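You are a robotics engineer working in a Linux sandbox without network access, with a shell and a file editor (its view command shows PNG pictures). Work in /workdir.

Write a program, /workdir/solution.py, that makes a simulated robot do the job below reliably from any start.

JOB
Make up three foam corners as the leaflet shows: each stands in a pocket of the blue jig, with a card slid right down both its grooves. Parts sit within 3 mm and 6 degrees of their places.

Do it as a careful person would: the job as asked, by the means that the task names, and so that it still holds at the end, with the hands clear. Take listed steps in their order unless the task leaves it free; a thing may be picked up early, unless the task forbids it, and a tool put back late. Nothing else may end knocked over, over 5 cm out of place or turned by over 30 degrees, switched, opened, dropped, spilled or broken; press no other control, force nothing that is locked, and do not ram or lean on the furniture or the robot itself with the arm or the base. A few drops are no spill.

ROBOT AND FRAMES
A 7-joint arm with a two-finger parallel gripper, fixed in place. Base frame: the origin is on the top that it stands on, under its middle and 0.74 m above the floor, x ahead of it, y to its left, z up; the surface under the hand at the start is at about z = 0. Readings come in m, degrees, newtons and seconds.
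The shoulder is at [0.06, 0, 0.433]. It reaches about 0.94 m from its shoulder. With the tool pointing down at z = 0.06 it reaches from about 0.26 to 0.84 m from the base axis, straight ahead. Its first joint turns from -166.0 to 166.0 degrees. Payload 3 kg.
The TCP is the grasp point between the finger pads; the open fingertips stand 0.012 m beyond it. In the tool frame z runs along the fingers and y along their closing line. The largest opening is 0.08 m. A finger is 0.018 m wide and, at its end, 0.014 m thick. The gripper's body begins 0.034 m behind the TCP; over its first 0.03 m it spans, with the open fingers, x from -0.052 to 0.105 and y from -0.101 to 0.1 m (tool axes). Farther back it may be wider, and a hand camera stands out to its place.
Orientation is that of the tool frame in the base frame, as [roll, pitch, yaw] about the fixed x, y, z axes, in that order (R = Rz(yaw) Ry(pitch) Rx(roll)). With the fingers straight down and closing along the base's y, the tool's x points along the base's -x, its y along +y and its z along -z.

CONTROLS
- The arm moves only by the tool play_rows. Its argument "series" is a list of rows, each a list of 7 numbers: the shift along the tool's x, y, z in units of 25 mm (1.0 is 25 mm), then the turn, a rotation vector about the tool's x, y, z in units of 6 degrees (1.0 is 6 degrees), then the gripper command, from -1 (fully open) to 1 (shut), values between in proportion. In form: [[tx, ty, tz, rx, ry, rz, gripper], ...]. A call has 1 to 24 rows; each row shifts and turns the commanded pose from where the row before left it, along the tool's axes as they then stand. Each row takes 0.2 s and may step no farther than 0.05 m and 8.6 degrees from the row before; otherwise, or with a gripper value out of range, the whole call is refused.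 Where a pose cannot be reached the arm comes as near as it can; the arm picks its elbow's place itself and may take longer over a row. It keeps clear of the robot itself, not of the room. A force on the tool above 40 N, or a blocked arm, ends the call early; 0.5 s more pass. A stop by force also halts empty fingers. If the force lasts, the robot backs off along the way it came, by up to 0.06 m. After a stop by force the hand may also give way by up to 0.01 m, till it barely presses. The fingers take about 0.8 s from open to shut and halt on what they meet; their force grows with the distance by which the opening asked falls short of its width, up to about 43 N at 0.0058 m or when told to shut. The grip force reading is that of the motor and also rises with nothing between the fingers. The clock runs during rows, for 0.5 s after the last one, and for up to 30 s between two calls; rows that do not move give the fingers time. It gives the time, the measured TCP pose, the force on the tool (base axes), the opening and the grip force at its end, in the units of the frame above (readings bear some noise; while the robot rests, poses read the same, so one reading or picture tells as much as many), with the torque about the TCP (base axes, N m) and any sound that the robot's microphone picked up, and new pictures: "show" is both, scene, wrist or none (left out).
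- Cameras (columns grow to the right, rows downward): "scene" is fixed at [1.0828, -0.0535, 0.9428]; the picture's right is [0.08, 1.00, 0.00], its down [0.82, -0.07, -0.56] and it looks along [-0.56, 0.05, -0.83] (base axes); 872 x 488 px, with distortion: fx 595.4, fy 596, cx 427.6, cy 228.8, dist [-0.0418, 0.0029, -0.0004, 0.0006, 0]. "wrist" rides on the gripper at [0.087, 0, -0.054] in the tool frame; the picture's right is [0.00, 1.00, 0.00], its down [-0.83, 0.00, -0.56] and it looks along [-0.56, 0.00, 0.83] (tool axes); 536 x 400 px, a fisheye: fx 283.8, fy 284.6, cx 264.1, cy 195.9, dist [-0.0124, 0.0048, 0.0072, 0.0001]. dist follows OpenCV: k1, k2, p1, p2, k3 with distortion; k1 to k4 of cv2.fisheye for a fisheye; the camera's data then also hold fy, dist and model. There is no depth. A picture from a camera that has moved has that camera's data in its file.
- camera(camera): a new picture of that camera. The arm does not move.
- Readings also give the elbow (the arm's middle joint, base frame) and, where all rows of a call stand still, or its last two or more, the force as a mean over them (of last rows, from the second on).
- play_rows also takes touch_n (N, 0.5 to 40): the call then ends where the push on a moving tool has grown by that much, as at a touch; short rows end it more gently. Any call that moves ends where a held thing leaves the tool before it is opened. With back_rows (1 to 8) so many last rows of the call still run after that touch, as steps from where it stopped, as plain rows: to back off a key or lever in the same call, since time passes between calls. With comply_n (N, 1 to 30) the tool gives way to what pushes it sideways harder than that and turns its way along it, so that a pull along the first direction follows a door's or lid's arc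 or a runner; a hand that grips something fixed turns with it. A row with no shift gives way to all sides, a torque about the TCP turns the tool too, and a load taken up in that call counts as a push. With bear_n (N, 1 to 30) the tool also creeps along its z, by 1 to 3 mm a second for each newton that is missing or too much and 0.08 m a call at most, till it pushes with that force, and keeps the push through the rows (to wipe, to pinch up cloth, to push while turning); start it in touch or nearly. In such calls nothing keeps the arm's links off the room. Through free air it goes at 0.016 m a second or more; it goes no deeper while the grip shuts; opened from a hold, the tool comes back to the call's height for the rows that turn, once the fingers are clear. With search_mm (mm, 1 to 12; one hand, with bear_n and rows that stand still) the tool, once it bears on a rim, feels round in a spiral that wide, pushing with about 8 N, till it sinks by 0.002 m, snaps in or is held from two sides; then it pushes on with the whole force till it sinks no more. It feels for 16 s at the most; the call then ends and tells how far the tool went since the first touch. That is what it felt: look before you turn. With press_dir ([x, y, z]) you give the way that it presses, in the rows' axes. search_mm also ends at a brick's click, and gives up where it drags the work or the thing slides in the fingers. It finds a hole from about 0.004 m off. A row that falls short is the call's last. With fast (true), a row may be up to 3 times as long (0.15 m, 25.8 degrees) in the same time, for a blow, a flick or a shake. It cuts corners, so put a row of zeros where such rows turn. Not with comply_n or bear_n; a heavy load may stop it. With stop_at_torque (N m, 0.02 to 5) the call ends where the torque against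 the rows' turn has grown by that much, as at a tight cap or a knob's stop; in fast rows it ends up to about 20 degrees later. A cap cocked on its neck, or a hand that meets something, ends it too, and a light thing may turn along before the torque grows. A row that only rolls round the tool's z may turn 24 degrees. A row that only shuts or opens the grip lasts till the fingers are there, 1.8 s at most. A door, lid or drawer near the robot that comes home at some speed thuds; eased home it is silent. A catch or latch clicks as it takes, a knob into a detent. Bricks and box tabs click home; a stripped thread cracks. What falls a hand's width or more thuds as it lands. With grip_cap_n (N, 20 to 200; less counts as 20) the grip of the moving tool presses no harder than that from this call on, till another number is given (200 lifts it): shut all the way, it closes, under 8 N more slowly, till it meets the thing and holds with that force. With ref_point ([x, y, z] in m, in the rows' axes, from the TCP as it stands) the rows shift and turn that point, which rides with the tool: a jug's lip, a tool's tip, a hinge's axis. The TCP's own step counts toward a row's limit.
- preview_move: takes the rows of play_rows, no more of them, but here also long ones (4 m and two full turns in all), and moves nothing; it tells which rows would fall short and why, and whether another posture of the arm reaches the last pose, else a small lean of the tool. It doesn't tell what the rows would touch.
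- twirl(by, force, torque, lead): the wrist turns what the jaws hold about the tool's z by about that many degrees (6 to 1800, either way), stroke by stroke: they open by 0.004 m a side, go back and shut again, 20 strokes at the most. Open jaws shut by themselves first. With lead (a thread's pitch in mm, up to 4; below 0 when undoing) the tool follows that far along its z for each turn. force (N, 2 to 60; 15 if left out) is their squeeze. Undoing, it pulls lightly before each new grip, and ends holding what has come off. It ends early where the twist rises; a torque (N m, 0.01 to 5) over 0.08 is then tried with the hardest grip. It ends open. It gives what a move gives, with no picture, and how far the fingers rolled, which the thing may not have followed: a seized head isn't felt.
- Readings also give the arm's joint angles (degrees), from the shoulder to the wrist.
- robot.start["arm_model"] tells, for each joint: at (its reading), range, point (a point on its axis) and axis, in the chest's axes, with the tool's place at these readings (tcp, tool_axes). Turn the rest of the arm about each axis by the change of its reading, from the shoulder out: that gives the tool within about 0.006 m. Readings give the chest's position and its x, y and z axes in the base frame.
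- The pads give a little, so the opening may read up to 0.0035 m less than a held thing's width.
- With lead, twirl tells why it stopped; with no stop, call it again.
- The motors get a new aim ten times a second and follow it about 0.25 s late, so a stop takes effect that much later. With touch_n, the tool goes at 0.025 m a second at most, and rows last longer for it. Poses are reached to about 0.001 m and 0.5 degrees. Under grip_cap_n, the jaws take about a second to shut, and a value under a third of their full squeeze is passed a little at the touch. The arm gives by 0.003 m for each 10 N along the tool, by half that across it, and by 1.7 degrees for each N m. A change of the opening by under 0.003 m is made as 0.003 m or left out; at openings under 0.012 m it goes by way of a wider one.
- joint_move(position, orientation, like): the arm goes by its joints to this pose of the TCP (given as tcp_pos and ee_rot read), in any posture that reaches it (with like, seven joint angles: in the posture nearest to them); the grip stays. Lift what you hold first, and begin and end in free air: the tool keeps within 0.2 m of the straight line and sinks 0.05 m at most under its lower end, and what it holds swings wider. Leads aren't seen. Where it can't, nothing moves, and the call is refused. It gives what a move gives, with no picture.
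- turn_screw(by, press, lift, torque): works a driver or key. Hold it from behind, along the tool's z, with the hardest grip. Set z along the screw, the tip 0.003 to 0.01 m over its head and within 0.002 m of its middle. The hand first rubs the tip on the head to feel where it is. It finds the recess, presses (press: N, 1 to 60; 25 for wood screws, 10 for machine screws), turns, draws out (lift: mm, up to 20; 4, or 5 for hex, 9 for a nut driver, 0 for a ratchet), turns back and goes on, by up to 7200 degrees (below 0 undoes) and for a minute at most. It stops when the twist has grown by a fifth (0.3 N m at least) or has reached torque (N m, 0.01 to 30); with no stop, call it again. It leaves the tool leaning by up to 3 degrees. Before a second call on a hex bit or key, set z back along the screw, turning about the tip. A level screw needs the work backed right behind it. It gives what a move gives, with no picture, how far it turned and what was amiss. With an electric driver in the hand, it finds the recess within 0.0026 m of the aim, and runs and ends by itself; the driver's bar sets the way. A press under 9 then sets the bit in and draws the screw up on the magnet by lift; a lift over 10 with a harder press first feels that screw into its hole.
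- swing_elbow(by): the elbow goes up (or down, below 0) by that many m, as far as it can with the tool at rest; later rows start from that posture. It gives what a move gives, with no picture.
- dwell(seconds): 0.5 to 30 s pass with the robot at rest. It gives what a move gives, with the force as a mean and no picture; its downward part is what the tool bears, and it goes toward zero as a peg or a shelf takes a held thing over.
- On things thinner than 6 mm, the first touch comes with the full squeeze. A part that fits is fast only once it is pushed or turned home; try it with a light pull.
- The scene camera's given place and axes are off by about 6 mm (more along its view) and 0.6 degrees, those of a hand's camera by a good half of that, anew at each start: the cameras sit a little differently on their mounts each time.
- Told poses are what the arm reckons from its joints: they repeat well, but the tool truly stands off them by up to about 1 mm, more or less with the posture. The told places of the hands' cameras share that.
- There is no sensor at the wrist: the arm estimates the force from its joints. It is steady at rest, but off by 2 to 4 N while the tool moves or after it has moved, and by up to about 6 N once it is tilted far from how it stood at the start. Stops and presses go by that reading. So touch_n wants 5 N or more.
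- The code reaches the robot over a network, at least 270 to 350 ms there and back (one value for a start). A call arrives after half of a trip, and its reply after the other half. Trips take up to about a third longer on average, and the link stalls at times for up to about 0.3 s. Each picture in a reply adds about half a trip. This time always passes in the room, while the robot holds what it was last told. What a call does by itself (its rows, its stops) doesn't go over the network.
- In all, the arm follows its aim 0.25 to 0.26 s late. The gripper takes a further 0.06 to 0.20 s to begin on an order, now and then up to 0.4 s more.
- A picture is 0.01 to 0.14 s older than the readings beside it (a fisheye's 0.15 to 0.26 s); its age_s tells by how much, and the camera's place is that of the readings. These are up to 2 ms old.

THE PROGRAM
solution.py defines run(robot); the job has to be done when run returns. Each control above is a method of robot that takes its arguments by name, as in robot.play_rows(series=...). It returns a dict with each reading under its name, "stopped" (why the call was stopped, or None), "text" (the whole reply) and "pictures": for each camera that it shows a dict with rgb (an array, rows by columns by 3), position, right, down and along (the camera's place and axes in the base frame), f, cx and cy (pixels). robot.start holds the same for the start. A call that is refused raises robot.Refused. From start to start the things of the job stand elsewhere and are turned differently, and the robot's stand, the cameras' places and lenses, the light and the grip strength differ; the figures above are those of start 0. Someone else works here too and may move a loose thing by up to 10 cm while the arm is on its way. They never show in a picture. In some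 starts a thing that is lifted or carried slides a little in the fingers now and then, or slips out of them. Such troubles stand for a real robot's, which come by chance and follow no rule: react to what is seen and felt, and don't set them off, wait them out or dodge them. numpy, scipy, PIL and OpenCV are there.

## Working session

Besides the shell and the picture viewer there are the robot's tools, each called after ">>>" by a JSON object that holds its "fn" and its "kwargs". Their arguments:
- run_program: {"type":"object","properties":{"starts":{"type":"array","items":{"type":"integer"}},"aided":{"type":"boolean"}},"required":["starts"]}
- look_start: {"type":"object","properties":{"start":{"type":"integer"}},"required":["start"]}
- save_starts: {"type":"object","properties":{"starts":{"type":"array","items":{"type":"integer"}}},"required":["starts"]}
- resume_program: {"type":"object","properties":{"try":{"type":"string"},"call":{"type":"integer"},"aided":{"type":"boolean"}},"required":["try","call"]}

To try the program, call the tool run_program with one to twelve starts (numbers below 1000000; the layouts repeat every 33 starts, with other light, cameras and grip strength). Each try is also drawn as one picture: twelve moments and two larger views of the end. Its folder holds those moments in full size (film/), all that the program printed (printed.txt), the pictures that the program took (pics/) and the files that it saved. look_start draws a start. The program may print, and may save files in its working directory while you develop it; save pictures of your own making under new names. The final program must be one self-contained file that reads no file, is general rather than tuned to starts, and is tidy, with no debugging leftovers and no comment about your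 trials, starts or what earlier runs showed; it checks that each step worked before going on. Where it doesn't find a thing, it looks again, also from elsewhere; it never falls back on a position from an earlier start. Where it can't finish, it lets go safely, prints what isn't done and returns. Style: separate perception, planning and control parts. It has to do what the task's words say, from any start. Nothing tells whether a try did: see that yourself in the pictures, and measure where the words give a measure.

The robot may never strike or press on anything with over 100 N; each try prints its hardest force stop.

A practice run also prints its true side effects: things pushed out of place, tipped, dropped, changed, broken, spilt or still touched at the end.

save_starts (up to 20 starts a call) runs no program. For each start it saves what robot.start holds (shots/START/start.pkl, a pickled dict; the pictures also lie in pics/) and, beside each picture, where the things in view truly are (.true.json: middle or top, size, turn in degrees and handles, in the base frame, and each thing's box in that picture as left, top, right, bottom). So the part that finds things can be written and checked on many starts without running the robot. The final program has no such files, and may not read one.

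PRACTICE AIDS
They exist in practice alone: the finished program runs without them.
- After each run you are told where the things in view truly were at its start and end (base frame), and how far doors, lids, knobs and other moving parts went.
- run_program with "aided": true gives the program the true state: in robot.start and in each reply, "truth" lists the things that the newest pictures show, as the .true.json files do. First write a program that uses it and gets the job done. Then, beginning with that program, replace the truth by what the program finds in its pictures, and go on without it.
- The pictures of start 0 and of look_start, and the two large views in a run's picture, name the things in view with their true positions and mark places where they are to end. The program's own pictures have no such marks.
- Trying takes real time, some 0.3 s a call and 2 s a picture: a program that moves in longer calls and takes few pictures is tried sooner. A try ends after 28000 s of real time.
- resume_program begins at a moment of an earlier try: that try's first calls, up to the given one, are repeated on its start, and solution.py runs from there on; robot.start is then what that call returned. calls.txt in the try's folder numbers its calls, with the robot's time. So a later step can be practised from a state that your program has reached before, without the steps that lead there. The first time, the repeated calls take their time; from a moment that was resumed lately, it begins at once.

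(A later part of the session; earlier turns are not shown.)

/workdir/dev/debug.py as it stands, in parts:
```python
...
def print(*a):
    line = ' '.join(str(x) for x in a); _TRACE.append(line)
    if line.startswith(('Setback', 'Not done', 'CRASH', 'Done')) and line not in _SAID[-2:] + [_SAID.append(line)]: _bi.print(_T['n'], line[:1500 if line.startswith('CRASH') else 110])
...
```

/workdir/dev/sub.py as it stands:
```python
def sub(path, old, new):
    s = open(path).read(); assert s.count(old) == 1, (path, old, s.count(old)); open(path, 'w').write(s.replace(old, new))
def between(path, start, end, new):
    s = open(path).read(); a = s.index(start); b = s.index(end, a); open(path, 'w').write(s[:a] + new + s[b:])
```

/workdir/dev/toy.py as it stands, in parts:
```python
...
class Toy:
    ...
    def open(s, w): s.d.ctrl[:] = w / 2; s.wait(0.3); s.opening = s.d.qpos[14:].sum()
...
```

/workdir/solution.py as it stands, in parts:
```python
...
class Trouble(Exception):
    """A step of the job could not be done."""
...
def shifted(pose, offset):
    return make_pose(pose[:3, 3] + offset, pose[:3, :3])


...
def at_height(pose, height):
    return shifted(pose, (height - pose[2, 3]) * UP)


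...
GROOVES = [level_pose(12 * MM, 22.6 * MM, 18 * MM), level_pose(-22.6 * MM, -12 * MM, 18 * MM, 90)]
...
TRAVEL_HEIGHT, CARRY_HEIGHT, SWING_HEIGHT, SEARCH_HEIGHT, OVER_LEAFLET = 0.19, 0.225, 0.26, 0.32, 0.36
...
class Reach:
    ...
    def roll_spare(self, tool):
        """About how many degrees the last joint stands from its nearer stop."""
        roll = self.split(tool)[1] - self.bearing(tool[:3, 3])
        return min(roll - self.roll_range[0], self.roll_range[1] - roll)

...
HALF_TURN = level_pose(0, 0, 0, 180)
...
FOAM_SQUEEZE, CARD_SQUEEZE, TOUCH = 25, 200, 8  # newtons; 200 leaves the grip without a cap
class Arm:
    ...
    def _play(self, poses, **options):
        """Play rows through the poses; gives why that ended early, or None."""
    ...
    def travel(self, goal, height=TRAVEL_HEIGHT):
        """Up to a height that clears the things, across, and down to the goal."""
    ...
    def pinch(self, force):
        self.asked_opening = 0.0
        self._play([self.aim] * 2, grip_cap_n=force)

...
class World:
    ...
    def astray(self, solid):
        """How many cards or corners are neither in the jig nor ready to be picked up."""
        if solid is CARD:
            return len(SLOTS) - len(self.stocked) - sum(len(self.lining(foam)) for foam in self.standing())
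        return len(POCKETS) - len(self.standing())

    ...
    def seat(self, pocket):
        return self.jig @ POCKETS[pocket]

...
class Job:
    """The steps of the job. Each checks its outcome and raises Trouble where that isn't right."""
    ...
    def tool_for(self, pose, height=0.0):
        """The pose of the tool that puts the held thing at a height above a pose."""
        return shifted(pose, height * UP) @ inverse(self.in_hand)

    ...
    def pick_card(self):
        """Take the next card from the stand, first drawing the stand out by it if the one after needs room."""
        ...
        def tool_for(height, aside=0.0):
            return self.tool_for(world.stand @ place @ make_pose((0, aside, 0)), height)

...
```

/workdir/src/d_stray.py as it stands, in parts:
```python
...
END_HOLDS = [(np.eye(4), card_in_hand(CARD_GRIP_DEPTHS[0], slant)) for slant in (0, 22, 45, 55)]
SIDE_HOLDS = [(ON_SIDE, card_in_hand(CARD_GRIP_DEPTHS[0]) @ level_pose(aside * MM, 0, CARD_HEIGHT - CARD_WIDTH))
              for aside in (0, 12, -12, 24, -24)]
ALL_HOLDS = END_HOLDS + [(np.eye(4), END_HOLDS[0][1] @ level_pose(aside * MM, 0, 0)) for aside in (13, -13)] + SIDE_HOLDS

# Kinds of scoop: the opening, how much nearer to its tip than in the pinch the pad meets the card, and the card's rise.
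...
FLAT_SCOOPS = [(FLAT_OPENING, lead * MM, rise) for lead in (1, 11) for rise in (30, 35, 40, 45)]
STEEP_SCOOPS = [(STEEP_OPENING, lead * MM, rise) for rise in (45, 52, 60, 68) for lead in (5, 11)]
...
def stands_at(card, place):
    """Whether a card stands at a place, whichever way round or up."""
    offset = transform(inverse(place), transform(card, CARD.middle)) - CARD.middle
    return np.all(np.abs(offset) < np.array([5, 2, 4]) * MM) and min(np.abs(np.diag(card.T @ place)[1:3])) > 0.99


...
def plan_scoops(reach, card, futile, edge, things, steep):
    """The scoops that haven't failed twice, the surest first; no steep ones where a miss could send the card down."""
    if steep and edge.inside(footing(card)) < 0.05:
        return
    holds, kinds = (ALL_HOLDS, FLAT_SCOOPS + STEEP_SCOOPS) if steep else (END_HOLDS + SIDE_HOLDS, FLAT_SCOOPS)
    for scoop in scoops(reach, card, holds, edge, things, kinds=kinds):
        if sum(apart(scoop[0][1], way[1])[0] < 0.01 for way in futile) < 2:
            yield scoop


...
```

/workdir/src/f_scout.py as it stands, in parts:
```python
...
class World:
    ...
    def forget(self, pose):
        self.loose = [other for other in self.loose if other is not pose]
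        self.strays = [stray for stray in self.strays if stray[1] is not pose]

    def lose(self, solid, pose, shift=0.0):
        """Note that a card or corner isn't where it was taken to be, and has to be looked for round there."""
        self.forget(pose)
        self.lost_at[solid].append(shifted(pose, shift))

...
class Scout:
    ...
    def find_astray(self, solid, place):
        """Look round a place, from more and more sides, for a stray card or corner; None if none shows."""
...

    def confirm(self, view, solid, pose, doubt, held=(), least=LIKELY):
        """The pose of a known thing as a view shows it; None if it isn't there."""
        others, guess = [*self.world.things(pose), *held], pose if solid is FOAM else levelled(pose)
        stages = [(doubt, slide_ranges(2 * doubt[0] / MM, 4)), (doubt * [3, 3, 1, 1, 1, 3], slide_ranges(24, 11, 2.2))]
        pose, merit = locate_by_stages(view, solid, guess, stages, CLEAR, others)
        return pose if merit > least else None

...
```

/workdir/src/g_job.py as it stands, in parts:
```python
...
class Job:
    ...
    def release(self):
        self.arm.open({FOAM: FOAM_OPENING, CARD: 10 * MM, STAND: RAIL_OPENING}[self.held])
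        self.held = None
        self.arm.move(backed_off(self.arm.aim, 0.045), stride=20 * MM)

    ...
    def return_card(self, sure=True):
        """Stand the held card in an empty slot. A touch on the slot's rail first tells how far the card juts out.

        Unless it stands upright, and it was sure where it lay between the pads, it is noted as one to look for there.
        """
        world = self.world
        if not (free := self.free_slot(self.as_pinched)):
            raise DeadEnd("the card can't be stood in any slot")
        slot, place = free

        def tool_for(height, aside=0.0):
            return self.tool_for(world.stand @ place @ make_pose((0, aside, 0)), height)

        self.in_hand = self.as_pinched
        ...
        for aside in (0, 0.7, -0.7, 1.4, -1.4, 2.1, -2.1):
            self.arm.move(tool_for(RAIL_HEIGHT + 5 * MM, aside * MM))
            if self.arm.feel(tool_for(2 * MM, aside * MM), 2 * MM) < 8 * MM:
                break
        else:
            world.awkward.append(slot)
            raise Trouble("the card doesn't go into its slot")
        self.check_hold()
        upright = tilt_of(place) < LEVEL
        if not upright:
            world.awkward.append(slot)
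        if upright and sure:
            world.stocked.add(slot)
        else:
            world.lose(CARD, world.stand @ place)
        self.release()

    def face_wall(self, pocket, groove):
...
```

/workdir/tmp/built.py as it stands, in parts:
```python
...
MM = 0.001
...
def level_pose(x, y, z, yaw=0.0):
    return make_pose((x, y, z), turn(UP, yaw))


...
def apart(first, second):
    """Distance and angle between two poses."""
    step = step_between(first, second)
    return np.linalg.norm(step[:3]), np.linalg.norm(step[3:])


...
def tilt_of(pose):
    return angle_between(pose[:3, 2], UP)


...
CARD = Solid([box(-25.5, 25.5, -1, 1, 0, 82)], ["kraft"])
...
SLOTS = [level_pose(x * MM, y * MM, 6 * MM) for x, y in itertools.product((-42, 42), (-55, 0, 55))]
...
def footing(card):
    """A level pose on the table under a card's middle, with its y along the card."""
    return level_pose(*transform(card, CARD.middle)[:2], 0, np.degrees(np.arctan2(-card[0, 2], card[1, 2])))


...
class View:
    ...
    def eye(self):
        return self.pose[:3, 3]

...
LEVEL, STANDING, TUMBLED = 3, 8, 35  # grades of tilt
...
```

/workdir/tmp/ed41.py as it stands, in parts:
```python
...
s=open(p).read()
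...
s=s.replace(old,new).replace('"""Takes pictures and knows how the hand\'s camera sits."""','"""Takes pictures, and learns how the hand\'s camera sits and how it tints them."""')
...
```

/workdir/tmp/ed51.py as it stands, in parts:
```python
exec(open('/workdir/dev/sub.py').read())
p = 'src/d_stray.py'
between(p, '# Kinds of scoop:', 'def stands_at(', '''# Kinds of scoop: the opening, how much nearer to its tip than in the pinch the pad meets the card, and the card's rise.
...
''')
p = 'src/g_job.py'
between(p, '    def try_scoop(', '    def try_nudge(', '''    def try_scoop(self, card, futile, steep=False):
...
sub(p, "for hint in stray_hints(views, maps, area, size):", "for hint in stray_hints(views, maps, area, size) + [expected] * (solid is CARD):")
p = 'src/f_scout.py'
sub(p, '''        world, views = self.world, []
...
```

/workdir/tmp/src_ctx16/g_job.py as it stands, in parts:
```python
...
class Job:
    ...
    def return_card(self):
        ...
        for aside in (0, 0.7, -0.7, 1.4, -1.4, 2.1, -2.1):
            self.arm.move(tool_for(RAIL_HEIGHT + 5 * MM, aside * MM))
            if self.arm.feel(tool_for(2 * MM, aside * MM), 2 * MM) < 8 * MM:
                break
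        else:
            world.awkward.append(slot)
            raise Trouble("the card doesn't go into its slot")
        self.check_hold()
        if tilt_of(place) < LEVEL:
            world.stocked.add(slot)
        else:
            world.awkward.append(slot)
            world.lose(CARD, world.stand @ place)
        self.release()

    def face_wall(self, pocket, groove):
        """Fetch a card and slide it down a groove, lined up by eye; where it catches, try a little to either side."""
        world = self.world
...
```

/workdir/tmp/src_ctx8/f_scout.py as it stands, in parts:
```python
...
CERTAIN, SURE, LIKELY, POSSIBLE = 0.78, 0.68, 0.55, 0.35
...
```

```bash
cd /workdir && cat > tmp/ed52.py <<'EOF'
exec(open('/workdir/dev/sub.py').read())
p = 'src/d_stray.py'
sub(p, '''ALL_HOLDS = END_HOLDS + [(np.eye(4), END_HOLDS[0][1] @ level_pose(aside * MM, 0, 0)) for aside in (13, -13)] + SIDE_HOLDS
''', '''CORNER_HOLDS = [(np.eye(4), END_HOLDS[0][1] @ level_pose(aside * MM, 0, 0)) for aside in (13, -13)]
''')
sub(p, '''    holds, kinds = (ALL_HOLDS, FLAT_SCOOPS + STEEP_SCOOPS) if steep else (END_HOLDS + SIDE_HOLDS, FLAT_SCOOPS)
''', '''    holds, kinds = END_HOLDS + CORNER_HOLDS * steep + SIDE_HOLDS, FLAT_SCOOPS + STEEP_SCOOPS * steep
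''')
sub(p, "np.array([5, 2, 4]) * MM) and min(", "np.array([5, 4, 9]) * MM) and min(")
p = 'src/g_job.py'
sub(p, '''        """Stand the held card in an empty slot. A touch on the slot's rail first tells how far the card juts out.

        Unless it stands upright, and it was sure where it lay between the pads, it is noted as one to look for there.
        """
''', '''        """Stand the held card in an empty slot, and look at it there unless it was sure where it lay between the pads.

        A touch on the slot's rail first tells how far the card juts out. A card stood on its side is still a stray.
        """
''')
sub(p, '''        upright = tilt_of(place) < LEVEL
        if not upright:
            world.awkward.append(slot)
        if upright and sure:
            world.stocked.add(slot)
        else:
            world.lose(CARD, world.stand @ place)
        self.release()
''', '''        if tilt_of(place) < LEVEL:
            world.stocked.add(slot)
        else:
            world.awkward.append(slot)
            world.lose(CARD, world.stand @ place)
        self.release()
        if slot in world.stocked and not sure:
            self.scout.check_slot(slot)
''')
p = 'src/f_scout.py'
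sub(p, '''    def confirm(self, view, solid, pose, doubt, held=(), least=LIKELY):
''', '''    def check_slot(self, slot):
        """Look at the card in a slot; it is a stray if it shows anywhere but in the slot's middle."""
        world = self.world
        world.stocked.remove(slot)
        card = self.find_astray(CARD, world.stand @ SLOTS[slot])
        if card is None or stands_at(card, world.stand @ SLOTS[slot]):
            world.stocked.add(slot)
            world.forget(card)

    def confirm(self, view, solid, pose, doubt, held=(), least=LIKELY):
''')
EOF
python3 tmp/ed52.py && grep -n "ALL_HOLDS" src/*.py dev/*.py; cat dev/toy.py
```

```text
"""My own offline model of a dropped card, to try the retrieval logic on many drops."""
exec(open('/workdir/dev/lib.py').read())
import mujoco, time, types
CASES = pickle.load(open('/workdir/tmp/cases.pkl', 'rb'))
def layouts():
    out = {}
    for (run, st), plans in CASES.items():
        if not plans or st % 33 in out or not os.path.exists(f'/workdir/shots/{st % 33}/start.pkl'): continue
        _, _, ed, things = plans[0][1]
        edge = Edge.__new__(Edge); edge.__dict__.update(ed); edge.span = (min(edge.span[0], edge.along(levelled(dict(things)['corner jig'])) - 0.33), max(edge.span[1], edge.along(levelled(dict(things)['corner jig'])) + 0.33)); edge.outline = hull_of(np.vstack([edge.outline[:, :2], transform(edge.pose, [[x, y, 0] for x in edge.span for y in (0, -0.7)])[:, :2]]))
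        g = lambda n: [p for m, p in things if m == n]
        ts = [t for t in truth(st % 33) + truth(st % 33, 'wrist') if t['name'] == 'card stand']
        stand = levelled(g('card stand')[0])
        if ts: stand[:2, 3] = ts[0]['centre'][:2]
        out[st % 33] = dict(R=Reach(shot(st % 33)), edge=edge, jig=levelled(g('corner jig')[0]), stand=stand, leaflet=g(None))
    return out
def q(pose): return Rotation.from_matrix(pose[:3, :3]).as_quat()[[3, 0, 1, 2]]
def S(v): return ' '.join('%.6f' % x for x in v)
def geoms(solid, pose, meshes, extra=''):
    out = ''
    for o, lo, hi in solid.prisms:
        if len(o) == 4:
            a, b = o[1] - o[0], o[2] - o[1]
            p = pose @ level_pose(*o.mean(axis=0), (lo + hi) / 2, np.degrees(np.arctan2(a[1], a[0])))
            out += f'<geom type="box" size="{S([np.linalg.norm(a)/2, np.linalg.norm(b)/2, (hi-lo)/2])}" pos="{S(p[:3,3])}" quat="{S(q(p))}" {extra}/>'
        else:
            meshes.append(f'<mesh name="m{len(meshes)}" vertex="{S(np.ravel([[*xy, z] for xy in o for z in (lo, hi)]))}"/>')
            out += f'<geom type="mesh" mesh="m{len(meshes)-1}" pos="{S(pose[:3,3])}" quat="{S(q(pose))}" {extra}/>'
    return out
class Toy:
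    def __init__(s, world, mu=0.6):
        ms = []; E = np.eye(4); w = world
        static = ''.join(geoms(so, p, ms) for so, p in [(JIG, w.jig)] + ROBOT_BODY)
        s.order = list(w.seated); foams = ''.join(f'<body mocap="true" pos="0 0 0">' + ''.join(geoms(so, p, ms) for so, p in [(FOAM, f)] + [(CARD, f @ GROOVES[g]) for g in w.lining(f)]) + '</body>' for f in w.seated.values())
        static += ''.join(geoms(LEAFLET, p, ms) for _, p in w.obstacles)
        t = w.edge.pose @ make_pose((0, -1, -0.02))
        stand = ''.join(geoms(so, p, ms) for so, p in [(STAND, E)] + cards_in(E, w.stocked))
        hg = 'friction="0.25" priority="1" mass="0.05" group="1"'
        fing = ''.join(f'<body gravcomp="1"><joint name="f{k}" type="slide" axis="0 {side} 0" damping="40"/>' + geoms(FINGERS[side], E, ms, hg)
                       + f'<geom type="box" size="0.0085 0.0005 0.0095" pos="0 {side*0.0003} 0.001" friction="1.0" priority="2" mass="0.01" group="1"/></body>' for k, side in enumerate((-1, 1)))
        xml = f'''<mujoco><option timestep="0.001" cone="elliptic" impratio="3" integrator="implicitfast" density="1.2"/><default><geom friction="{mu}" solref="0.003 1" solimp="0.95 0.99 0.0005"/></default>
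<asset>{''.join(ms)}</asset><worldbody><geom type="box" size="1.5 1 0.02" pos="{S(t[:3,3])}" quat="{S(q(t))}"/><geom type="plane" size="3 3 .1" pos="0 0 -0.74"/>{static}
<body name="aim" mocap="true" pos="0.5 0 0.6"/><body name="stand" mocap="true" pos="{S(w.stand[:3,3])}" quat="{S(q(w.stand))}">{stand}</body>{foams}
<body name="card"><freejoint/>{geoms(CARD, E, ms, 'mass="0.005"')}</body>
<body name="hand" gravcomp="1" pos="0.5 0 0.6"><freejoint/>{geoms(PALM, E, ms, hg)}{geoms(HAND_FITTINGS, E, ms, hg)}{fing}</body></worldbody>
<contact><exclude body1="hand" body2="aim"/></contact><equality><weld body1="hand" body2="aim" solref="0.02 1" solimp="0.5 0.5 0.001" torquescale="5"/></equality>
<actuator><position joint="f0" kp="2000" forcerange="-20 20"/><position joint="f1" kp="2000" forcerange="-20 20"/></actuator></mujoco>'''
        s.m = mujoco.MjModel.from_xml_string(xml); s.d = mujoco.MjData(s.m); s.d.ctrl[:] = s.d.qpos[14:] = 0.01
        s.aim = make_pose((0.5, 0, 0.6), HAND_DOWN); s.put_hand(s.aim); s.peak = 0; s.opening = 0.02
    def put_hand(s, p):
        s.d.qpos[7:14] = [*p[:3, 3], *q(p)]; s.d.qvel[6:] = 0; s.set(p)
    def set(s, p): s.aim = p; s.d.mocap_pos[0] = p[:3, 3]; s.d.mocap_quat[0] = q(p)
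    def put_card(s, p, v=(0, 0, 0), w=(0, 0, 0)): s.d.qpos[:7] = [*p[:3, 3], *q(p)]; s.d.qvel[:6] = [*v, *w]
    def pose(s, i): x = s.d.qpos[i:i + 7]; return make_pose(x[:3], Rotation.from_quat(x[[4, 5, 6, 3]]).as_matrix())
    card = property(lambda s: s.pose(0)); tool = property(lambda s: s.pose(7))
    def wait(s, t): mujoco.mj_step(s.m, s.d, int(t * 1000))
    def force(s): return 2800 * (s.d.qpos[7:10] - s.aim[:3, 3] + 0.029 * s.d.qvel[6:9])
    def go(s, goal, touch=40, speed=0.04, rel=False):
        start, step = s.aim, step_between(s.aim, goal); f0 = s.force() * rel
        n = int(max(np.linalg.norm(step[:3]) / speed, np.linalg.norm(step[3:]) / 40) / 0.02) + 1
        for k in range(1, n + 1):
            s.set(start @ step_pose(step * k / n)); s.wait(0.02)
            if np.linalg.norm(s.force() - f0) > touch: s.pressed = s.aim; s.set(s.tool); s.wait(0.05); return False
        return True
    # what the job asks of the arm
    def open(s, w): s.d.ctrl[:] = w / 2; s.wait(0.3); s.opening = s.d.qpos[14:].sum()
    def pinch(s, f):
        for w in np.linspace(s.opening, -0.01, 30): s.d.ctrl[:] = w / 2; s.wait(0.02)
        s.opening = s.d.qpos[14:].sum() - 0.0004
    def move(s, *goals, stride=0.04):
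        for g in goals:
            if not s.go(g, speed=min(stride * 5, 0.1)): raise Trouble('force stop')
    def travel(s, goal, height=0):
        s.move(at_height(s.aim, max(s.aim[2, 3], 0.16))) if s.aim[2, 3] < 0.16 else 0
        s.put_hand(at_height(goal, max(goal[2, 3], 0.16))); s.move(goal)
    def feel(s, goal, stride=0.004, touch=8):
        if not s.go(goal, touch, 0.025): s.set(s.tool @ step_pose(0.3 * step_between(s.tool, s.pressed))); s.wait(0.05)
        return apart(s.tool, goal)[0]
    def creep(s, way):
        for p in way:
            if not s.go(p, 12, 0.025, True): s.jams += 1; return False
        return True
    jams = 0
    def reaches(s, p): return True
    def straighten(s): s.put_hand(make_pose((0.5, 0, 0.6), HAND_DOWN))
class ToyJob(Job):
    def __init__(s, L, k, rng):
        s.reach, s.world, s.rng = L['R'], World(), rng; w = s.world; s.held = None; s.log = []
        w.jig, w.stand, w.stand_home, w.edge = L['jig'], L['stand'], L['stand'], L['edge']; w.obstacles = [(LEAFLET_BERTH, p) for p in L['leaflet']]
        for n in range(k + 1):
            w.seated[n // 2] = w.seat(n // 2)
            slots = plan_card_order(s.reach, w.stand, w.stocked, w.jig, [])
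            w.stand = shifted(w.stand, plan_stand_shift(s.reach, w.stand, slots[:2], w.edge, w.apart_from_stand(), []))
            w.stocked.remove(slots[0])
            if n < k: w.faced.add((n // 2, n % 2))
        s.k, s.slot = k, slots[0]; s.mu = rng.uniform(0.4, 0.8); s.arm = Toy(w, s.mu); s.scout = s
    def drop(s):
        w, rng = s.world, s.rng
        tool, held = plan_card_grasp(s.reach, w.stand @ SLOTS[s.slot], [])
        way = max((GROOVES[s.k % 2], GROOVES[s.k % 2] @ HALF_TURN), key=lambda p: s.reach.roll_spare(w.seated[s.k // 2] @ p @ inverse(held)))
        goal = shifted(w.seated[s.k // 2] @ way, 0.108 * UP) @ inverse(held)
        a = shifted(tool, 0.025 * UP + np.clip(w.edge.inside(tool) - 0.1, 0, 0.025) * away_from_robot(s.reach, w.stand))
        ends = s.crossing(a, goal); poses = [a]
        for e in ends: poses += s.reach.path(poses[-1], e, 0.04)
        u = rng.uniform(0.5, len(poses) - 1.001); i = int(u); st = step_between(poses[i], poses[i + 1])
        p = poses[i] @ step_pose(st * (u - i)) @ held @ step_pose(np.r_[0, 0, 0, rng.normal(0, 1, 3) * [0.5, 6, 0.3]])
        if gap([(CARD, p)], w.things()) < 0.5 * MM: return s.drop()
        s.arm.put_card(p, (poses[i + 1] - poses[i])[:3, 3] * 5 + rng.normal(0, 0.01, 3), rng.normal(0, 0.5, 3)); s.arm.wait(2.5)
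        w.lose(CARD, p); s.dropped = p
    def crossing(s, a, goal): return [*plan_crossing(s.reach, a, goal, CARRY_HEIGHT, s.world.obstacles), goal]
    def find_astray(s, solid, place):
        w = s.world; w.strays = []; s.arm.put_hand(make_pose((0.5, 0, 0.6), HAND_DOWN)); s.arm.wait(0.7)
        c = s.arm.card
        if c[2, 3] < -0.1: s.log.append(('fell', c, None)); return None
        c = c @ make_pose(CARD.middle) @ step_pose(s.rng.normal(0, 1, 6) * [.0004, .0004, .0004, 1, 1, 1]) @ make_pose(-CARD.middle)
        w.note(CARD, c); s.log.append(['see', c, None, w.things(c)]); return c
    def nudge(s, way, opening):
        c = s.log[-1][1]
        if QUICK and transform(s.arm.card, CARD_OUTLINE)[:, 2].max() < 0.003 and gap([(CARD, s.arm.card)], s.world.things(c)) > 0.012:
            s.log[-1][0], s.log[-1][2] = 'easy', (way, opening); s.return_card(); return 0.0
        s.log[-1][0], s.log[-1][2] = 'nudge', (way, opening); return Job.nudge(s, way, opening)
    def scoop_card(s, card, way, opening, in_hand):
        s.log[-1][0], s.log[-1][2] = 'scoop', (way[1:], opening); jams = s.arm.jams
        note = ['SCOOP', round(opening * 1e3), round(lean_of(way[-1])), round(np.degrees(np.arccos(abs(card[2, 1])))), 'side' if abs(in_hand[2, 2]) < .3 else 'end']
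        if not Job.scoop_card(s, card, way, opening, in_hand): print(*note, 'JAM' if s.arm.jams > jams else 'MISS'); return False
        c = inverse(s.arm.tool) @ s.arm.card
        e = min((step_between(in_hand @ make_pose(CARD.middle), c @ f @ g @ make_pose(CARD.middle)) for f in (np.eye(4), END_FOR_END) for g in (np.eye(4), HALF_TURN)), key=lambda e: np.abs(e[3:]).sum())
        print(*note, 'OK', *(e[[0, 2]] * 1e3).round().astype(int), round(e[4])); return True
    def holds(s): return s.held is not None and CARD.distance(transform(inverse(s.arm.card) @ s.arm.tool, [[0, 0, 0.006], [0, 0, 0]])).min() < 0.002
    def release(s): s.arm.open(0.01); s.held = None; s.arm.move(backed_off(s.arm.aim, 0.045))
    def return_card(s, sure=True): s.world.stocked.add(min(s.world.empty_slots())); s.held = None
    def move_stand(s, goals):
        w = s.world
        for goal in goals:
            if plan_rail_grasp(s.reach, w.stand, goal, w.apart_from_stand(), w.strays) is not None: break
        else: return False
        s.log[-1][0] = 'stand'
        for part in np.linspace(0, 1, 1500): s.arm.d.mocap_pos[1] = w.stand[:3, 3] + part * (goal - w.stand)[:3, 3]; s.arm.wait(0.001)
        w.stand = goal; return True
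    def rebuild(s):
        c = s.arm.card; s.arm = Toy(s.world, s.mu); s.arm.put_card(c)
    def attempt(s):
        n = len(s.world.stocked)
        s.insist(lambda: s.retrieve_card(s.world.lost_at[CARD][-1]) and False)
        return len(s.world.stocked) > n
    clearings = 0
    def set_corner_aside(s, card):
        w = s.world; place = footing(card)
        for p, foam in sorted(w.seated.items(), key=lambda pair: apart(pair[1], place)[0]):
            if s.clearings < CLEARINGS and apart(foam, place)[0] < ELBOW_ROOM:
                s.clearings += 1; s.log[-1][0] = 'aside'; i = 2 + s.arm.order.index(p)
                for z in np.linspace(0, 0.112, 1500): s.arm.d.mocap_pos[i] = [0, 0, z]; s.arm.wait(0.001)
                s.arm.wait(0.5); s.kept[p] = w.faced_at(p); w.take_corner(foam); s.rebuild(); s.arm.wait(1)
                return True
        return False
    def refill(s, pockets):
        w = s.world
        for p in sorted(set(pockets) | w.cleared):
            if p not in w.seated:
                if w.blocks(s.arm.card, [p]):
                    if s.attempt(): return 'ok'
                    if w.blocks(s.arm.card, [p]): return 'pocket'
                    return s.refill(pockets)
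                w.seated[p] = w.seat(p); w.faced |= s.kept.pop(p, set()); w.cleared.discard(p); s.rebuild()
    def story(s):
        """Retrieve now, before each later card, and with the stand empty."""
        w = s.world; s.kept = {}
        for n in range(s.k, 6):
            if r := s.refill([n // 2]): return r
            if n in (s.k, 5) and s.attempt(): return 'ok'
            if s.arm.card[2, 3] < -0.1: return 'fell'
            if r := s.refill([n // 2]): return r
            if w.stocked:
                slots = plan_card_order(s.reach, w.stand, w.stocked, w.jig, w.strays)
                w.stocked.remove(slots[0]); w.faced.add((n // 2, n % 2)); s.rebuild()
        return 'stuck'
ZOOM = float(os.environ.get("ZOOM", 1.3)); REAL_SCOOP = True; QUICK = True; MOST_PLACES = 1200
def picture(entry, edge, label):
    kind, card, way, things = entry
    c = transform(card, CARD.middle); K = ZOOM
    im = np.full((340, 340, 3), 255, np.uint8)
    px = lambda p: np.int32((np.asarray(p)[..., :2] - c[:2]) * [1e3, -1e3] * K + 170)
    cv2.polylines(im, [px(transform(edge.pose, [[-1, 0, 0], [1, 0, 0]]))], False, (0, 160, 0), 2)
    for s, p in things + ROBOT_BODY:
        for o, *lv in s.prisms: cv2.polylines(im, [cv2.convexHull(px(transform(p, [[*xy, z] for xy in o for z in lv])))], True, (0, 0, 200) if s is CARD else (0, 0, 0) if s is FOAM else (150, 150, 150))
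    cs = transform(card, CARD_OUTLINE); cv2.polylines(im, [px(cs)], True, (0, 140, 255), 2)
    for x in cs: cv2.putText(im, '%.0f' % (x[2] * 1e3), tuple(px(x).tolist()), 0, .45, (160, 0, 160))
    if way:
        cv2.polylines(im, [px(np.array([w[:3, 3] for w in way[0]]))], False, (255, 0, 0), 2)
        for side in (-1, 1): cv2.polylines(im, [px(transform(way[0][0], [[x * 0.009, side * (way[1] / 2 + y), 0.012] for x, y in ((-1, 0), (1, 0), (1, .014), (-1, .014))]))], True, (255, 0, 0))
    cv2.putText(im, label + ' ' + kind + (' z%.0f L%.0f' % (way[0][0][2, 3] * 1e3 - 12, lean_of(way[0][0])) if way else ''), (4, 14), 0, .45, (0, 0, 0)); cv2.rectangle(im, (0, 0), (339, 339), (0, 0, 0)); return im
def sheet(ims, name, cols=5):
    ims = ims + [np.zeros_like(ims[0])] * (-len(ims) % cols)
    cv2.imwrite(name, np.vstack([np.hstack(ims[j:j + cols]) for j in range(0, len(ims), cols)]))
LAY = layouts()
def case(seed):
    rng = np.random.default_rng(seed); lay = sorted(LAY)[seed % len(LAY)]
    j = ToyJob(LAY[lay], int(rng.integers(6)), rng); j.lay = lay; j.drop(); return j
def where(j):
    c, w = j.arm.card, j.world
    if c[2, 3] < -0.1: return 'fell'
    near = [n for n, so in (('foam', FOAM), ('jig', JIG), ('stand', STAND), ('card', CARD)) if gap([(CARD, c)], [t for t in w.things() if t[0] is so]) < 2.5 * MM]
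    return '+'.join(near) or 'table'
```

```bash
cd /workdir && cat > tmp/ed53.py <<'EOF'
exec(open('/workdir/dev/sub.py').read())
p = 'src/f_scout.py'
between(p, '    def check_slot(', '    def confirm(', '''    def check_slot(self, slot):
        """Look at the card in a slot; it is a stray if it shows there, but off the slot's middle."""
        world, place = self.world, self.world.stand @ SLOTS[slot]
        world.stocked.remove(slot)
        card = self.find_astray(CARD, place)
        if card is None or stands_at(card, place) or apart(footing(card), place)[0] > 0.04:
            world.stocked.add(slot)
            world.forget(card)

''')
EOF
python3 tmp/ed53.py && dev/build.sh && python3 dev/lint.py | head -30; cat dev/toyrun.py; cat dev/toysum.py; (nohup python3 dev/toyrun.py k "$(cat tmp/hard.txt)" > tmp/k.out 2>&1 &)
```

```text
3157 solution.py
UNUSED ['run']
DUP set()
NODOC ['merits', 'merits', 'queue_up', 'line_up', 'line_up']
TIGHT 41 turn(axis, degrees):
TIGHT 308 placed(pose, parts):
TIGHT 364 ramp(values, low, hi
TIGHT 658 Kind:
TIGHT 769 table_outline(view):
3045 lines
import os; os.environ['OMP_NUM_THREADS'] = os.environ['OPENBLAS_NUM_THREADS'] = '1'
exec(open('/workdir/dev/toy.py').read())
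import collections, multiprocessing, io, contextlib, traceback
cv2.setNumThreads(1)
NAMES = {id(v): k for k, v in dict(FOAM=FOAM, JIG=JIG, STAND=STAND, CARD=CARD, LEAFLET_BERTH=LEAFLET_BERTH).items()}
def one(seed):
    t = time.time(); j = case(seed); w0 = where(j)
    if SKIP(w0): return None
    with contextlib.redirect_stdout(io.StringIO()) as said:
        try: r = j.story()
        except Exception: r = 'CRASH'; print(traceback.format_exc())
    log = [(e[0], e[1], e[2], [(NAMES[id(s)], p) for s, p in e[3]]) for e in j.log if len(e) > 3]
    return dict(seed=seed, lay=j.lay, k=j.k, first=w0, last=where(j), result=r, log=log, said=said.getvalue(), time=time.time() - t, jams=j.arm.jams)
if __name__ == '__main__':
    seeds = eval(sys.argv[2]); SKIP = eval('lambda w: ' + (sys.argv[3] if len(sys.argv) > 3 else 'False')); out = []
    with multiprocessing.Pool(2) as pool:
        for r in pool.imap_unordered(one, seeds):
            if r: out.append(r); pickle.dump(out, open(f'/workdir/tmp/toy_{sys.argv[1]}.pkl', 'wb')) if len(out) % 10 == 0 else 0
    pickle.dump(out, open(f'/workdir/tmp/toy_{sys.argv[1]}.pkl', 'wb'))
import pickle, sys, collections
for name in sys.argv[1:]:
    out = pickle.load(open(f'/workdir/tmp/toy_{name}.pkl', 'rb')); T = collections.defaultdict(collections.Counter)
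    for r in out: T[r['first']][r['result']] += 1
    print(name, len(out), dict(collections.Counter(r['result'] for r in out)), 'time %.0f' % sum(r['time'] for r in out))
    for k, v in sorted(T.items()): print('  ', k, dict(v), sorted(r['seed'] for r in out if r['first'] == k and r['result'] != 'ok')[:30])
```

```bash
cd /workdir && cat dev/debug.py; ls dev; cat src/e_control.py
```

```text
# ---- development tracing
import pickle as _pk, time as _tm, traceback as _tb, sys as _sys
np.set_printoptions(precision=1, suppress=True, linewidth=200)
import builtins as _bi
_TRACE = []; _SAID = []
def print(*a):
    line = ' '.join(str(x) for x in a); _TRACE.append(line)
    if line.startswith(('Setback', 'Not done', 'CRASH', 'Done')) and line not in _SAID[-2:] + [_SAID.append(line)]: _bi.print(_T['n'], line[:1500 if line.startswith('CRASH') else 110])
_LOG = []; _T = {'truth': None, 'n': 0, 'time': 0}
_NAMES = {id(JIG): 'corner jig', id(FOAM): 'grooved foam corner', id(STAND): 'card stand', id(CARD): 'kraft facing card'}
def _pp(p): return '(%.1f %.1f %.1f y%.1f t%.1f)' % (*(p[:3, 3] * 1e3), yaw_of(p), angle_between(p[:3, 2], UP))
def _vs(solid, pose):
    ts = [t for t in (_T['truth'] or []) if t['name'] == _NAMES.get(id(solid))]
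    if not ts: return ''
    c = transform(pose, solid.middle); t = min(ts, key=lambda t: np.linalg.norm(c - t['centre']))
    return ' err %s %.1f' % ((c - t['centre']) * 1e3, (yaw_of(pose) - t['yaw'] + 90) % 180 - 90)
class _Robot:
    def __init__(s, r): s.r = r; s.start = r.start; s.Refused = r.Refused
    def __getattr__(s, name):
        def call(**kw):
            rep = getattr(s.r, name)(**kw); _T['n'] += 1; _T['time'] = rep.get('time', _T['time'])
            if rep.get('truth'): _T['truth'] = rep['truth']
            f = _sys._getframe(1); who = []
            while f and len(who) < 4:
                if not f.f_code.co_name.startswith(('_', '<')): who.append(f.f_code.co_name)
                f = f.f_back
            if 'tcp_pos' in rep:
                extra = [l for l in rep['text'].split('\n') if not l.startswith(('time','tcp_pos','ee_rot','ft_f','torque','gripper_w','grasp_f','joint','elbow','chest','stopped','mean force'))]
                print('%d %.0fs %s n%d p%s r%s w%.1f F%s q%s %s %s' % (_T['n'], rep['time'], '<'.join(who[:3]), len(kw.get('series', [])), np.array(rep['tcp_pos']) * 1e3, rep['ee_rot'], rep['gripper_width'] * 1e3,
                      rep['ft_force'], np.round(rep['joint angles']).astype(int), 'STOP ' + rep['stopped'][:150] if rep['stopped'] else '', ' | '.join(e[:120] for e in extra if e and 'pics/' not in e and 'picture' not in e)))
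            else: print(_T['n'], name, rep['text'][:300])
            return rep
        return call
def _wrap_view(name):
    old = getattr(Eyes, name)
    def new(s):
        v = old(s); v.index = len(_LOG)
        _LOG.append(dict(cam=name, name=_sys._getframe(1).f_code.co_name, pic=s.arm.reply['pictures'][name], cast=v.cast, told=v.told, error=(inverse(v.told) @ v.pose) if v.calibrated else None, tool=v.tool, opening=s.arm.opening, truth=_T['truth'], call=_T['n'], fits=[]))
        print('   VIEW', v.index, name); return v
    setattr(Eyes, name, new)
_wrap_view('wrist'); _wrap_view('scene')
_locate, _find, _fhc, _cal, _pg = locate, find_things, fit_held_card, Eyes.calibrate, plan_grasp
_depth = [0]
def _keep(view, solid, pose, merit, guess=None, others=()):
    if hasattr(view, 'index'): _LOG[view.index]['fits'].append(dict(name=_NAMES.get(id(solid)), pose=pose, merit=merit, guess=guess, others=[(_NAMES.get(id(s)), p) for s, p in others]))
def locate(view, solid, guess, doubt, others=(), *a, **k):
    pose, merit = _locate(view, solid, guess, doubt, others, *a, **k)
    if not _depth[0]:
        st = step_between(guess, pose); _keep(view, solid, pose, merit, guess, others)
        print('   locate', _NAMES.get(id(solid)), _pp(pose), 'merit %.2f' % merit, 'moved', st[:3] * 1e3, st[3:], _vs(solid, pose))
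    return pose, merit
def find_things(view, kind, *a, **k):
    _depth[0] += 1; t = _tm.time(); out = _find(view, kind, *a, **k); _depth[0] -= 1
    for p, m in out[:4 if kind is FOAMS else 2]:
        if m > 0.3: print('   find', _NAMES.get(id(kind.solid)), _pp(p), 'merit %.2f' % m, _vs(kind.solid, p), '%.1fs' % (_tm.time() - t)); _keep(view, kind.solid, p, m)
    return out
def fit_held_card(view, card, *a, **k):
    out = _fhc(view, card, *a, **k)
    if out is None: print('   held card None', _vs(CARD, card)); _keep(view, CARD, card, 0, card)
    else: st = step_between(card, out); print('   held card moved', st[:3] * 1e3, st[3:], _vs(CARD, out)); _keep(view, CARD, out, 1, card)
    return out
def _calibrate(s, *a):
    jig = _cal(s, *a); st = step_between(np.eye(4), s.mount_error)
    print('   calibrated', st[:3] * 1e3, np.round(st[3:], 2).tolist(), _pp(jig), _vs(JIG, jig)); return jig
Eyes.calibrate = _calibrate
def plan_grasp(reach, foam, *a, **k):
    out = _pg(reach, foam, *a, **k); print('   grasp', out and (out.wall, round(out.cost), out.skew, 'spare %.1f' % (reach.spare(foam @ out.tool) * 1e3))); return out
_insp = Scout.inspect
def _inspect(s, pocket):
    o, p = _insp(s, pocket); print('   OFFSET', pocket, o[:3] * 1e3, o[3:], {g: round(float(v) * 1e3) for g, v in p.items()}); return o, p
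Scout.inspect = _inspect
_ins = Job.insist
def _insist(s, step, *a):
    def logged(*a):
        try: return step(*a)
        except Trouble as t:
            if 'left the tool' in str(t) or 'hold nothing' in str(t) or 'slipped' in str(t):
                at = s.arm.tool; print('Setback DROP', 'foam' if s.held is FOAM else 'card', (at[:3, 3] * 1e3).round())
            raise
    return _ins(s, logged, *a)
Job.insist = _insist
_fs = find_stray
def find_stray(views, solid, area, things, expected):
    t = _tm.time(); card, merit = _fs(views, solid, area, things, expected)
    odd = [(np.round(np.array(x['centre']) * 1e3).astype(int).tolist(), x['tilt']) for x in _T['truth'] or [] if x['name'] == _NAMES[id(solid)] and (x['tilt'] > 3 if solid is FOAM else 7 < x['tilt'] < 173)]
    if card is None or merit < 0.3: print('   stray None', len(views), odd)
    else:
        for v in views[-3:]: _keep(v, solid, card, merit)
        _c = transform(card, solid.middle) * 1e3; _e = min([np.linalg.norm(_c - o[0]) for o in odd], default=-1)
        print('Done', 'card' if solid is CARD else 'foam', 'v%d/%d %.2f' % (len(views), views[-1].index, merit), _c.round(), 't%.0f n%.0f' % (tilt_of(card), np.degrees(np.arccos(abs(card[2, 1])))), '' if 0 <= _e < 4 else odd)
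    return card, merit
_pn = plan_nudge
def plan_nudge(reach, card, futile, edge, things, most):
    t = _tm.time(); out = _pn(reach, card, futile, edge, things, most)
    _LOG[-1]['plan'] = (card, list(futile), dict(edge.__dict__), [(_NAMES.get(id(s)), p) for s, p in things])
    print('Done', out and 'nudge%.0f L%.0f %s > %s %.0f' % (out[1] * 1e3, lean_of(out[0][0]), (out[0][0][:3, 3] * 1e3).round(), (out[0][-1][:2, 3] * 1e3).round(), apart(out[0][0], out[0][-1])[1]), '%.0fs' % (_tm.time() - t)); return out
_sc0 = Job.scoop_card
def _scoop(s, card, way, opening, held):
    out = _sc0(s, card, way, opening, held)
    print('Done scoop', 'SIDE' if abs(held[2, 2]) < .3 else 'end', 'o%.0f lean %.0f slant %.0f' % (opening * 1e3, lean_of(way[-1]), angle_between(held[:3, 2], -UP)), out, 'w%.1f' % (s.arm.opening * 1e3)); return out
Job.scoop_card = _scoop
_run = run
def run(robot):
    try: _run(_Robot(robot))
    except Exception: print('CRASH', _tb.format_exc())
    _pk.dump(_LOG, open('log.pkl', 'wb')); open('trace.txt', 'w').write('\n'.join(_TRACE) + '\n')
_mr = Job.make_room
def _mr2(s, card):
    out = _mr(s, card); print('Done make_room', out, (s.world.stand[:2, 3] * 1e3).round()); return out
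Job.make_room = _mr2
base.py
build.sh
cases.py
colours.py
debug.py
ed10.py
ed11.py
ed17.py
ed18.py
ed19.py
ed20.py
ed21.py
ed22.py
ed23.py
ev.sh
exp1.py
exp10.py
exp11.py
exp12.py
exp2.py
exp3.py
exp4.py
exp5.py
exp6.py
exp7.py
exp7b.py
exp8.py
exp9.py
fitgeo.py
geo.py
inject.py
inject_aside.py
lib.py
lint.py
loop.sh
measure.py
mont.py
plinth.py
plinth2.py
rd.py
reach.py
show.py
slides.py
strips.py
sub.py
t1.py
t18.py
t2.py
t3.py
t4.py
t5.py
t6.py
tcard.py
tcard2.py
tcase.py
tcast.py
tedge.py
telbow.py
tfind.py
tflat.py
theld.py
theld2.py
tkraft.py
tkraft2.py
tleaf.py
tleaf2.py
tloop.py
tlow.py
tmap.py
tnip.py
tnudge.py
topen.py
toy.py
toyrun.py
toysaid.py
toyscoops.py
toyshow.py
toyside.py
toysum.py
tp.py
tpale.py
tpale2.py
tplan.py
tproud.py
tr.py
tr.sh
tscoop.py
tscoop2.py
tseq.py
tstray.py
ttip.py
ttumble.py
twhite.py
wb.py

# ======================================================================================
# Control
# ======================================================================================

ROW_SHIFT, ROW_TURN, ROWS_A_CALL, FULL_OPENING = 25 * MM, 6.0, 24, 80 * MM
FOAM_SQUEEZE, CARD_SQUEEZE, TOUCH = 25, 200, 8  # newtons; 200 leaves the grip without a cap


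class Arm:
    """Moves the tool through poses and keeps the newest readings."""

    def __init__(self, robot, reach, obstacles):
        self.robot, self.reach, self.obstacles = robot, reach, obstacles
        self._read(robot.start)
        self.aim, self.asked_opening = self.tool, self.opening

    def _read(self, reply):
        self.reply, self.opening = reply, reply["gripper_width"]
        self.tool = make_pose(reply["tcp_pos"], Rotation.from_euler("xyz", reply["ee_rot"], degrees=True).as_matrix())

    def _call(self, control, **arguments):
        try:
            return control(**arguments)
        except self.robot.Refused as refusal:
            raise Trouble(f"the robot refused a call ({refusal})") from None

    def _rows(self, poses):
        grip = float(np.clip(1 - 2 * self.asked_opening / FULL_OPENING, -1, 1))
        return [[*(step[:3] / ROW_SHIFT).tolist(), *(step[3:] / ROW_TURN).tolist(), grip]
                for step in map(step_between, [self.aim] + poses, poses)]

    def _play(self, poses, **options):
        """Play rows through the poses; gives why that ended early, or None."""
        for first in range(0, len(poses), ROWS_A_CALL):
            part = poses[first:first + ROWS_A_CALL]
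            self._read(self._call(self.robot.play_rows, series=self._rows(part), **options))
            distance, angle = apart(part[-1], self.tool)
            if self.reply["stopped"] or distance > 12 * MM or angle > 4 or "out of reach" in self.reply["text"]:
                self.aim = self.tool
                return self.reply["stopped"] or "the arm fell short"
            self.aim = part[-1] @ step_pose(0.3 * step_between(part[-1], self.tool))
        return None

    def move(self, *goals, stride=40 * MM):
        """Go through the poses on straight lines, with a short halt at each."""
        poses = []
        for start, goal in zip((self.aim,) + goals, goals):
            distance, angle = apart(start, goal)
            if distance > 0.05 * MM or angle > 0.05:
                poses += poses[-1:] + self.reach.path(start, goal, stride)
        stop = self._play(poses)
        if stop:
            raise Trouble(stop)

    def travel(self, goal, height=TRAVEL_HEIGHT):
        """Up to a height that clears the things, across, and down to the goal."""
        above, over = plan_crossing(self.reach, self.aim, goal, height, self.obstacles)
        if self.reach.radius(self.aim) < INNER_RADIUS or self._wound():
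            self.move(above)
            self.raise_elbow()
            if self._wound():
                self.straighten()
            above = self.aim
        self.move(above, over, goal)
        self.raise_elbow()

    def feel(self, goal, stride=4 * MM, touch=TOUCH):
        """Creep to a pose; gives how far short of it something stops the tool twice over."""
        short = np.inf
        while True:
            start = self.aim
            stop = self._play(self.reach.path(start, goal, stride), touch_n=touch)
            before, short = short, apart(self.tool, goal)[0]
            if not stop or short < 1.5 * MM or before - short < 2 * MM:
                return short
            self._play([shifted(self.aim, 3 * MM * unit(start[:3, 3] - goal[:3, 3]))])

    def creep(self, way):
        """Go slowly through poses that lie close together, till something resists; gives whether nothing did."""
        return not self._play(way, touch_n=1.5 * TOUCH)

    def reaches(self, goal):
        """Whether the arm could travel to a pose."""
        over = self.reach.kept_out(at_height(goal, TRAVEL_HEIGHT))
        rows = self._rows(self.reach.path(self.aim, over, 0.2, 30) + [goal])
        return "would fall short" not in self._call(self.robot.preview_move, series=rows)["text"]

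    def _wound(self):
        """Whether the upper arm or the forearm has rolled far round, as they do near the robot's body."""
        _, _, upper_arm, _, forearm = self.reply["joint angles"][:5]
        return abs(upper_arm) > 60 or abs(forearm) > 90

    def raise_elbow(self):
        """Swing the elbow back up where it has sunk to one side."""
        _, shoulder, upper_arm = self.reply["joint angles"][:3]
        if abs(upper_arm) > 20 and abs(shoulder) > 5:
            self._read(self._call(self.robot.swing_elbow, by=0.3))

    def straighten(self):
        """Go by the joints to the plain posture, high over the table."""
        pose = self.reach.upright_place(self.aim)
        with contextlib.suppress(Trouble):
            self.move(pose)
        with contextlib.suppress(Trouble):
            self.raise_elbow()
        angles = Rotation.from_matrix(pose[:3, :3]).as_euler("xyz", degrees=True)
        with contextlib.suppress(self.robot.Refused):
            self._read(self.robot.joint_move(position=pose[:3, 3].tolist(), orientation=angles.tolist(),
                                             like=self.reach.plain_posture(pose).tolist()))
        self.aim = self.tool

    def open(self, width):
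        if width != self.asked_opening:
            self.asked_opening = width
            self._play([self.aim] * 2)

    def pinch(self, force):
        self.asked_opening = 0.0
        self._play([self.aim] * 2, grip_cap_n=force)

    def picture(self, camera):
        self._play([self.aim], show=camera)
        return self.reply["pictures"][camera]


class Eyes:
    """Takes pictures, and learns how the hand's camera sits and how it tints them."""

    def __init__(self, arm, start):
        wrist, scene = start["pictures"]["wrist"], start["pictures"]["scene"]
        self.arm = arm
        self.mount, self.mount_error = inverse(arm.tool) @ camera_pose(wrist), None
        self.wrist_casts, self.scene_cast = [colour_cast(wrist["rgb"])], colour_cast(scene["rgb"])

    def wrist(self):
        picture = self.arm.picture("wrist")
        self.wrist_casts.append(colour_cast(picture["rgb"]))
        tool = make_pose(self.arm.tool[:3, 3], camera_pose(picture)[:3, :3] @ self.mount[:3, :3].T)
        cast = np.median(self.wrist_casts, axis=0)
        return View(picture, cast, tool @ self.mount, self.mount_error, tool, self.arm.opening)

    def scene(self):
        picture = self.arm.picture("scene")
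        return View(picture, self.scene_cast, camera_pose(picture), tool=self.arm.tool, opening=self.arm.opening)

    def calibrate(self, views, sightings):
        """Learn the mount's error from views of the jig from several sides; gives the jig's pose."""
        jig, self.mount_error = fit_mount(views, sightings)
        return jig
```

```bash
cd /workdir && cat > dev/inject_pocket.py <<'EOF'


# ---- experiment: let cards fall over the empty pockets, one at a time
import zlib as _zl
_fw = Job.face_wall
_X = dict(n=0, rng=None, most=3)
def _fw2(s, pocket, groove):
    w = s.world
    if _X['n'] >= _X['most'] or w.astray(CARD) or pocket > 0 or groove > 0:
        return _fw(s, pocket, groove)
    _X['n'] += 1; rng = _X['rng']
    s.pick_card()
    p = int(rng.integers(1, 3)); g = int(rng.integers(2))
    way = max((GROOVES[g], GROOVES[g] @ HALF_TURN), key=lambda pose: s.reach.roll_spare(s.tool_for(w.seat(p) @ pose)))
    spot = w.seat(p) @ level_pose(*rng.uniform(-0.035, 0.035, 2), 0, rng.uniform(-25, 25)) @ way
    spot[:2, 3] = (w.seat(p) @ level_pose(*rng.uniform(-0.035, 0.035, 2), 0))[:2, 3]
    tool = at_height(s.tool_for(spot), CARRY_HEIGHT)
    s.arm.travel(tool, CARRY_HEIGHT)
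    s.arm.asked_opening = 10 * MM
    d = rng.normal(0, 1, 3) * [0.006, 0.006, 0]
    s.arm._play([shifted(s.arm.aim, d * k) for k in (1, 2, 3)])
    s.arm.pinch(CARD_SQUEEZE)
    print('Done INJECTED', _X['n'], 'pocket', p)
    raise Trouble('the held thing left the tool (injected)')
Job.face_wall = _fw2
_rs = Job.restock
def _restock(s):
    n = len(s.world.stocked); _rs(s)
    print('Done restock', len(s.world.stocked) > n)
Job.restock = _restock
SETBACKS = 9
_run2 = run
def run(robot):
    _X['rng'] = np.random.default_rng(_zl.crc32(robot.start['pictures']['scene']['rgb'].tobytes())); _run2(robot)
EOF
cat src/*.py dev/debug.py dev/inject_pocket.py > solution.py; python3 -c "import ast;ast.parse(open('/workdir/solution.py').read())"
```

```text
(no output)
```

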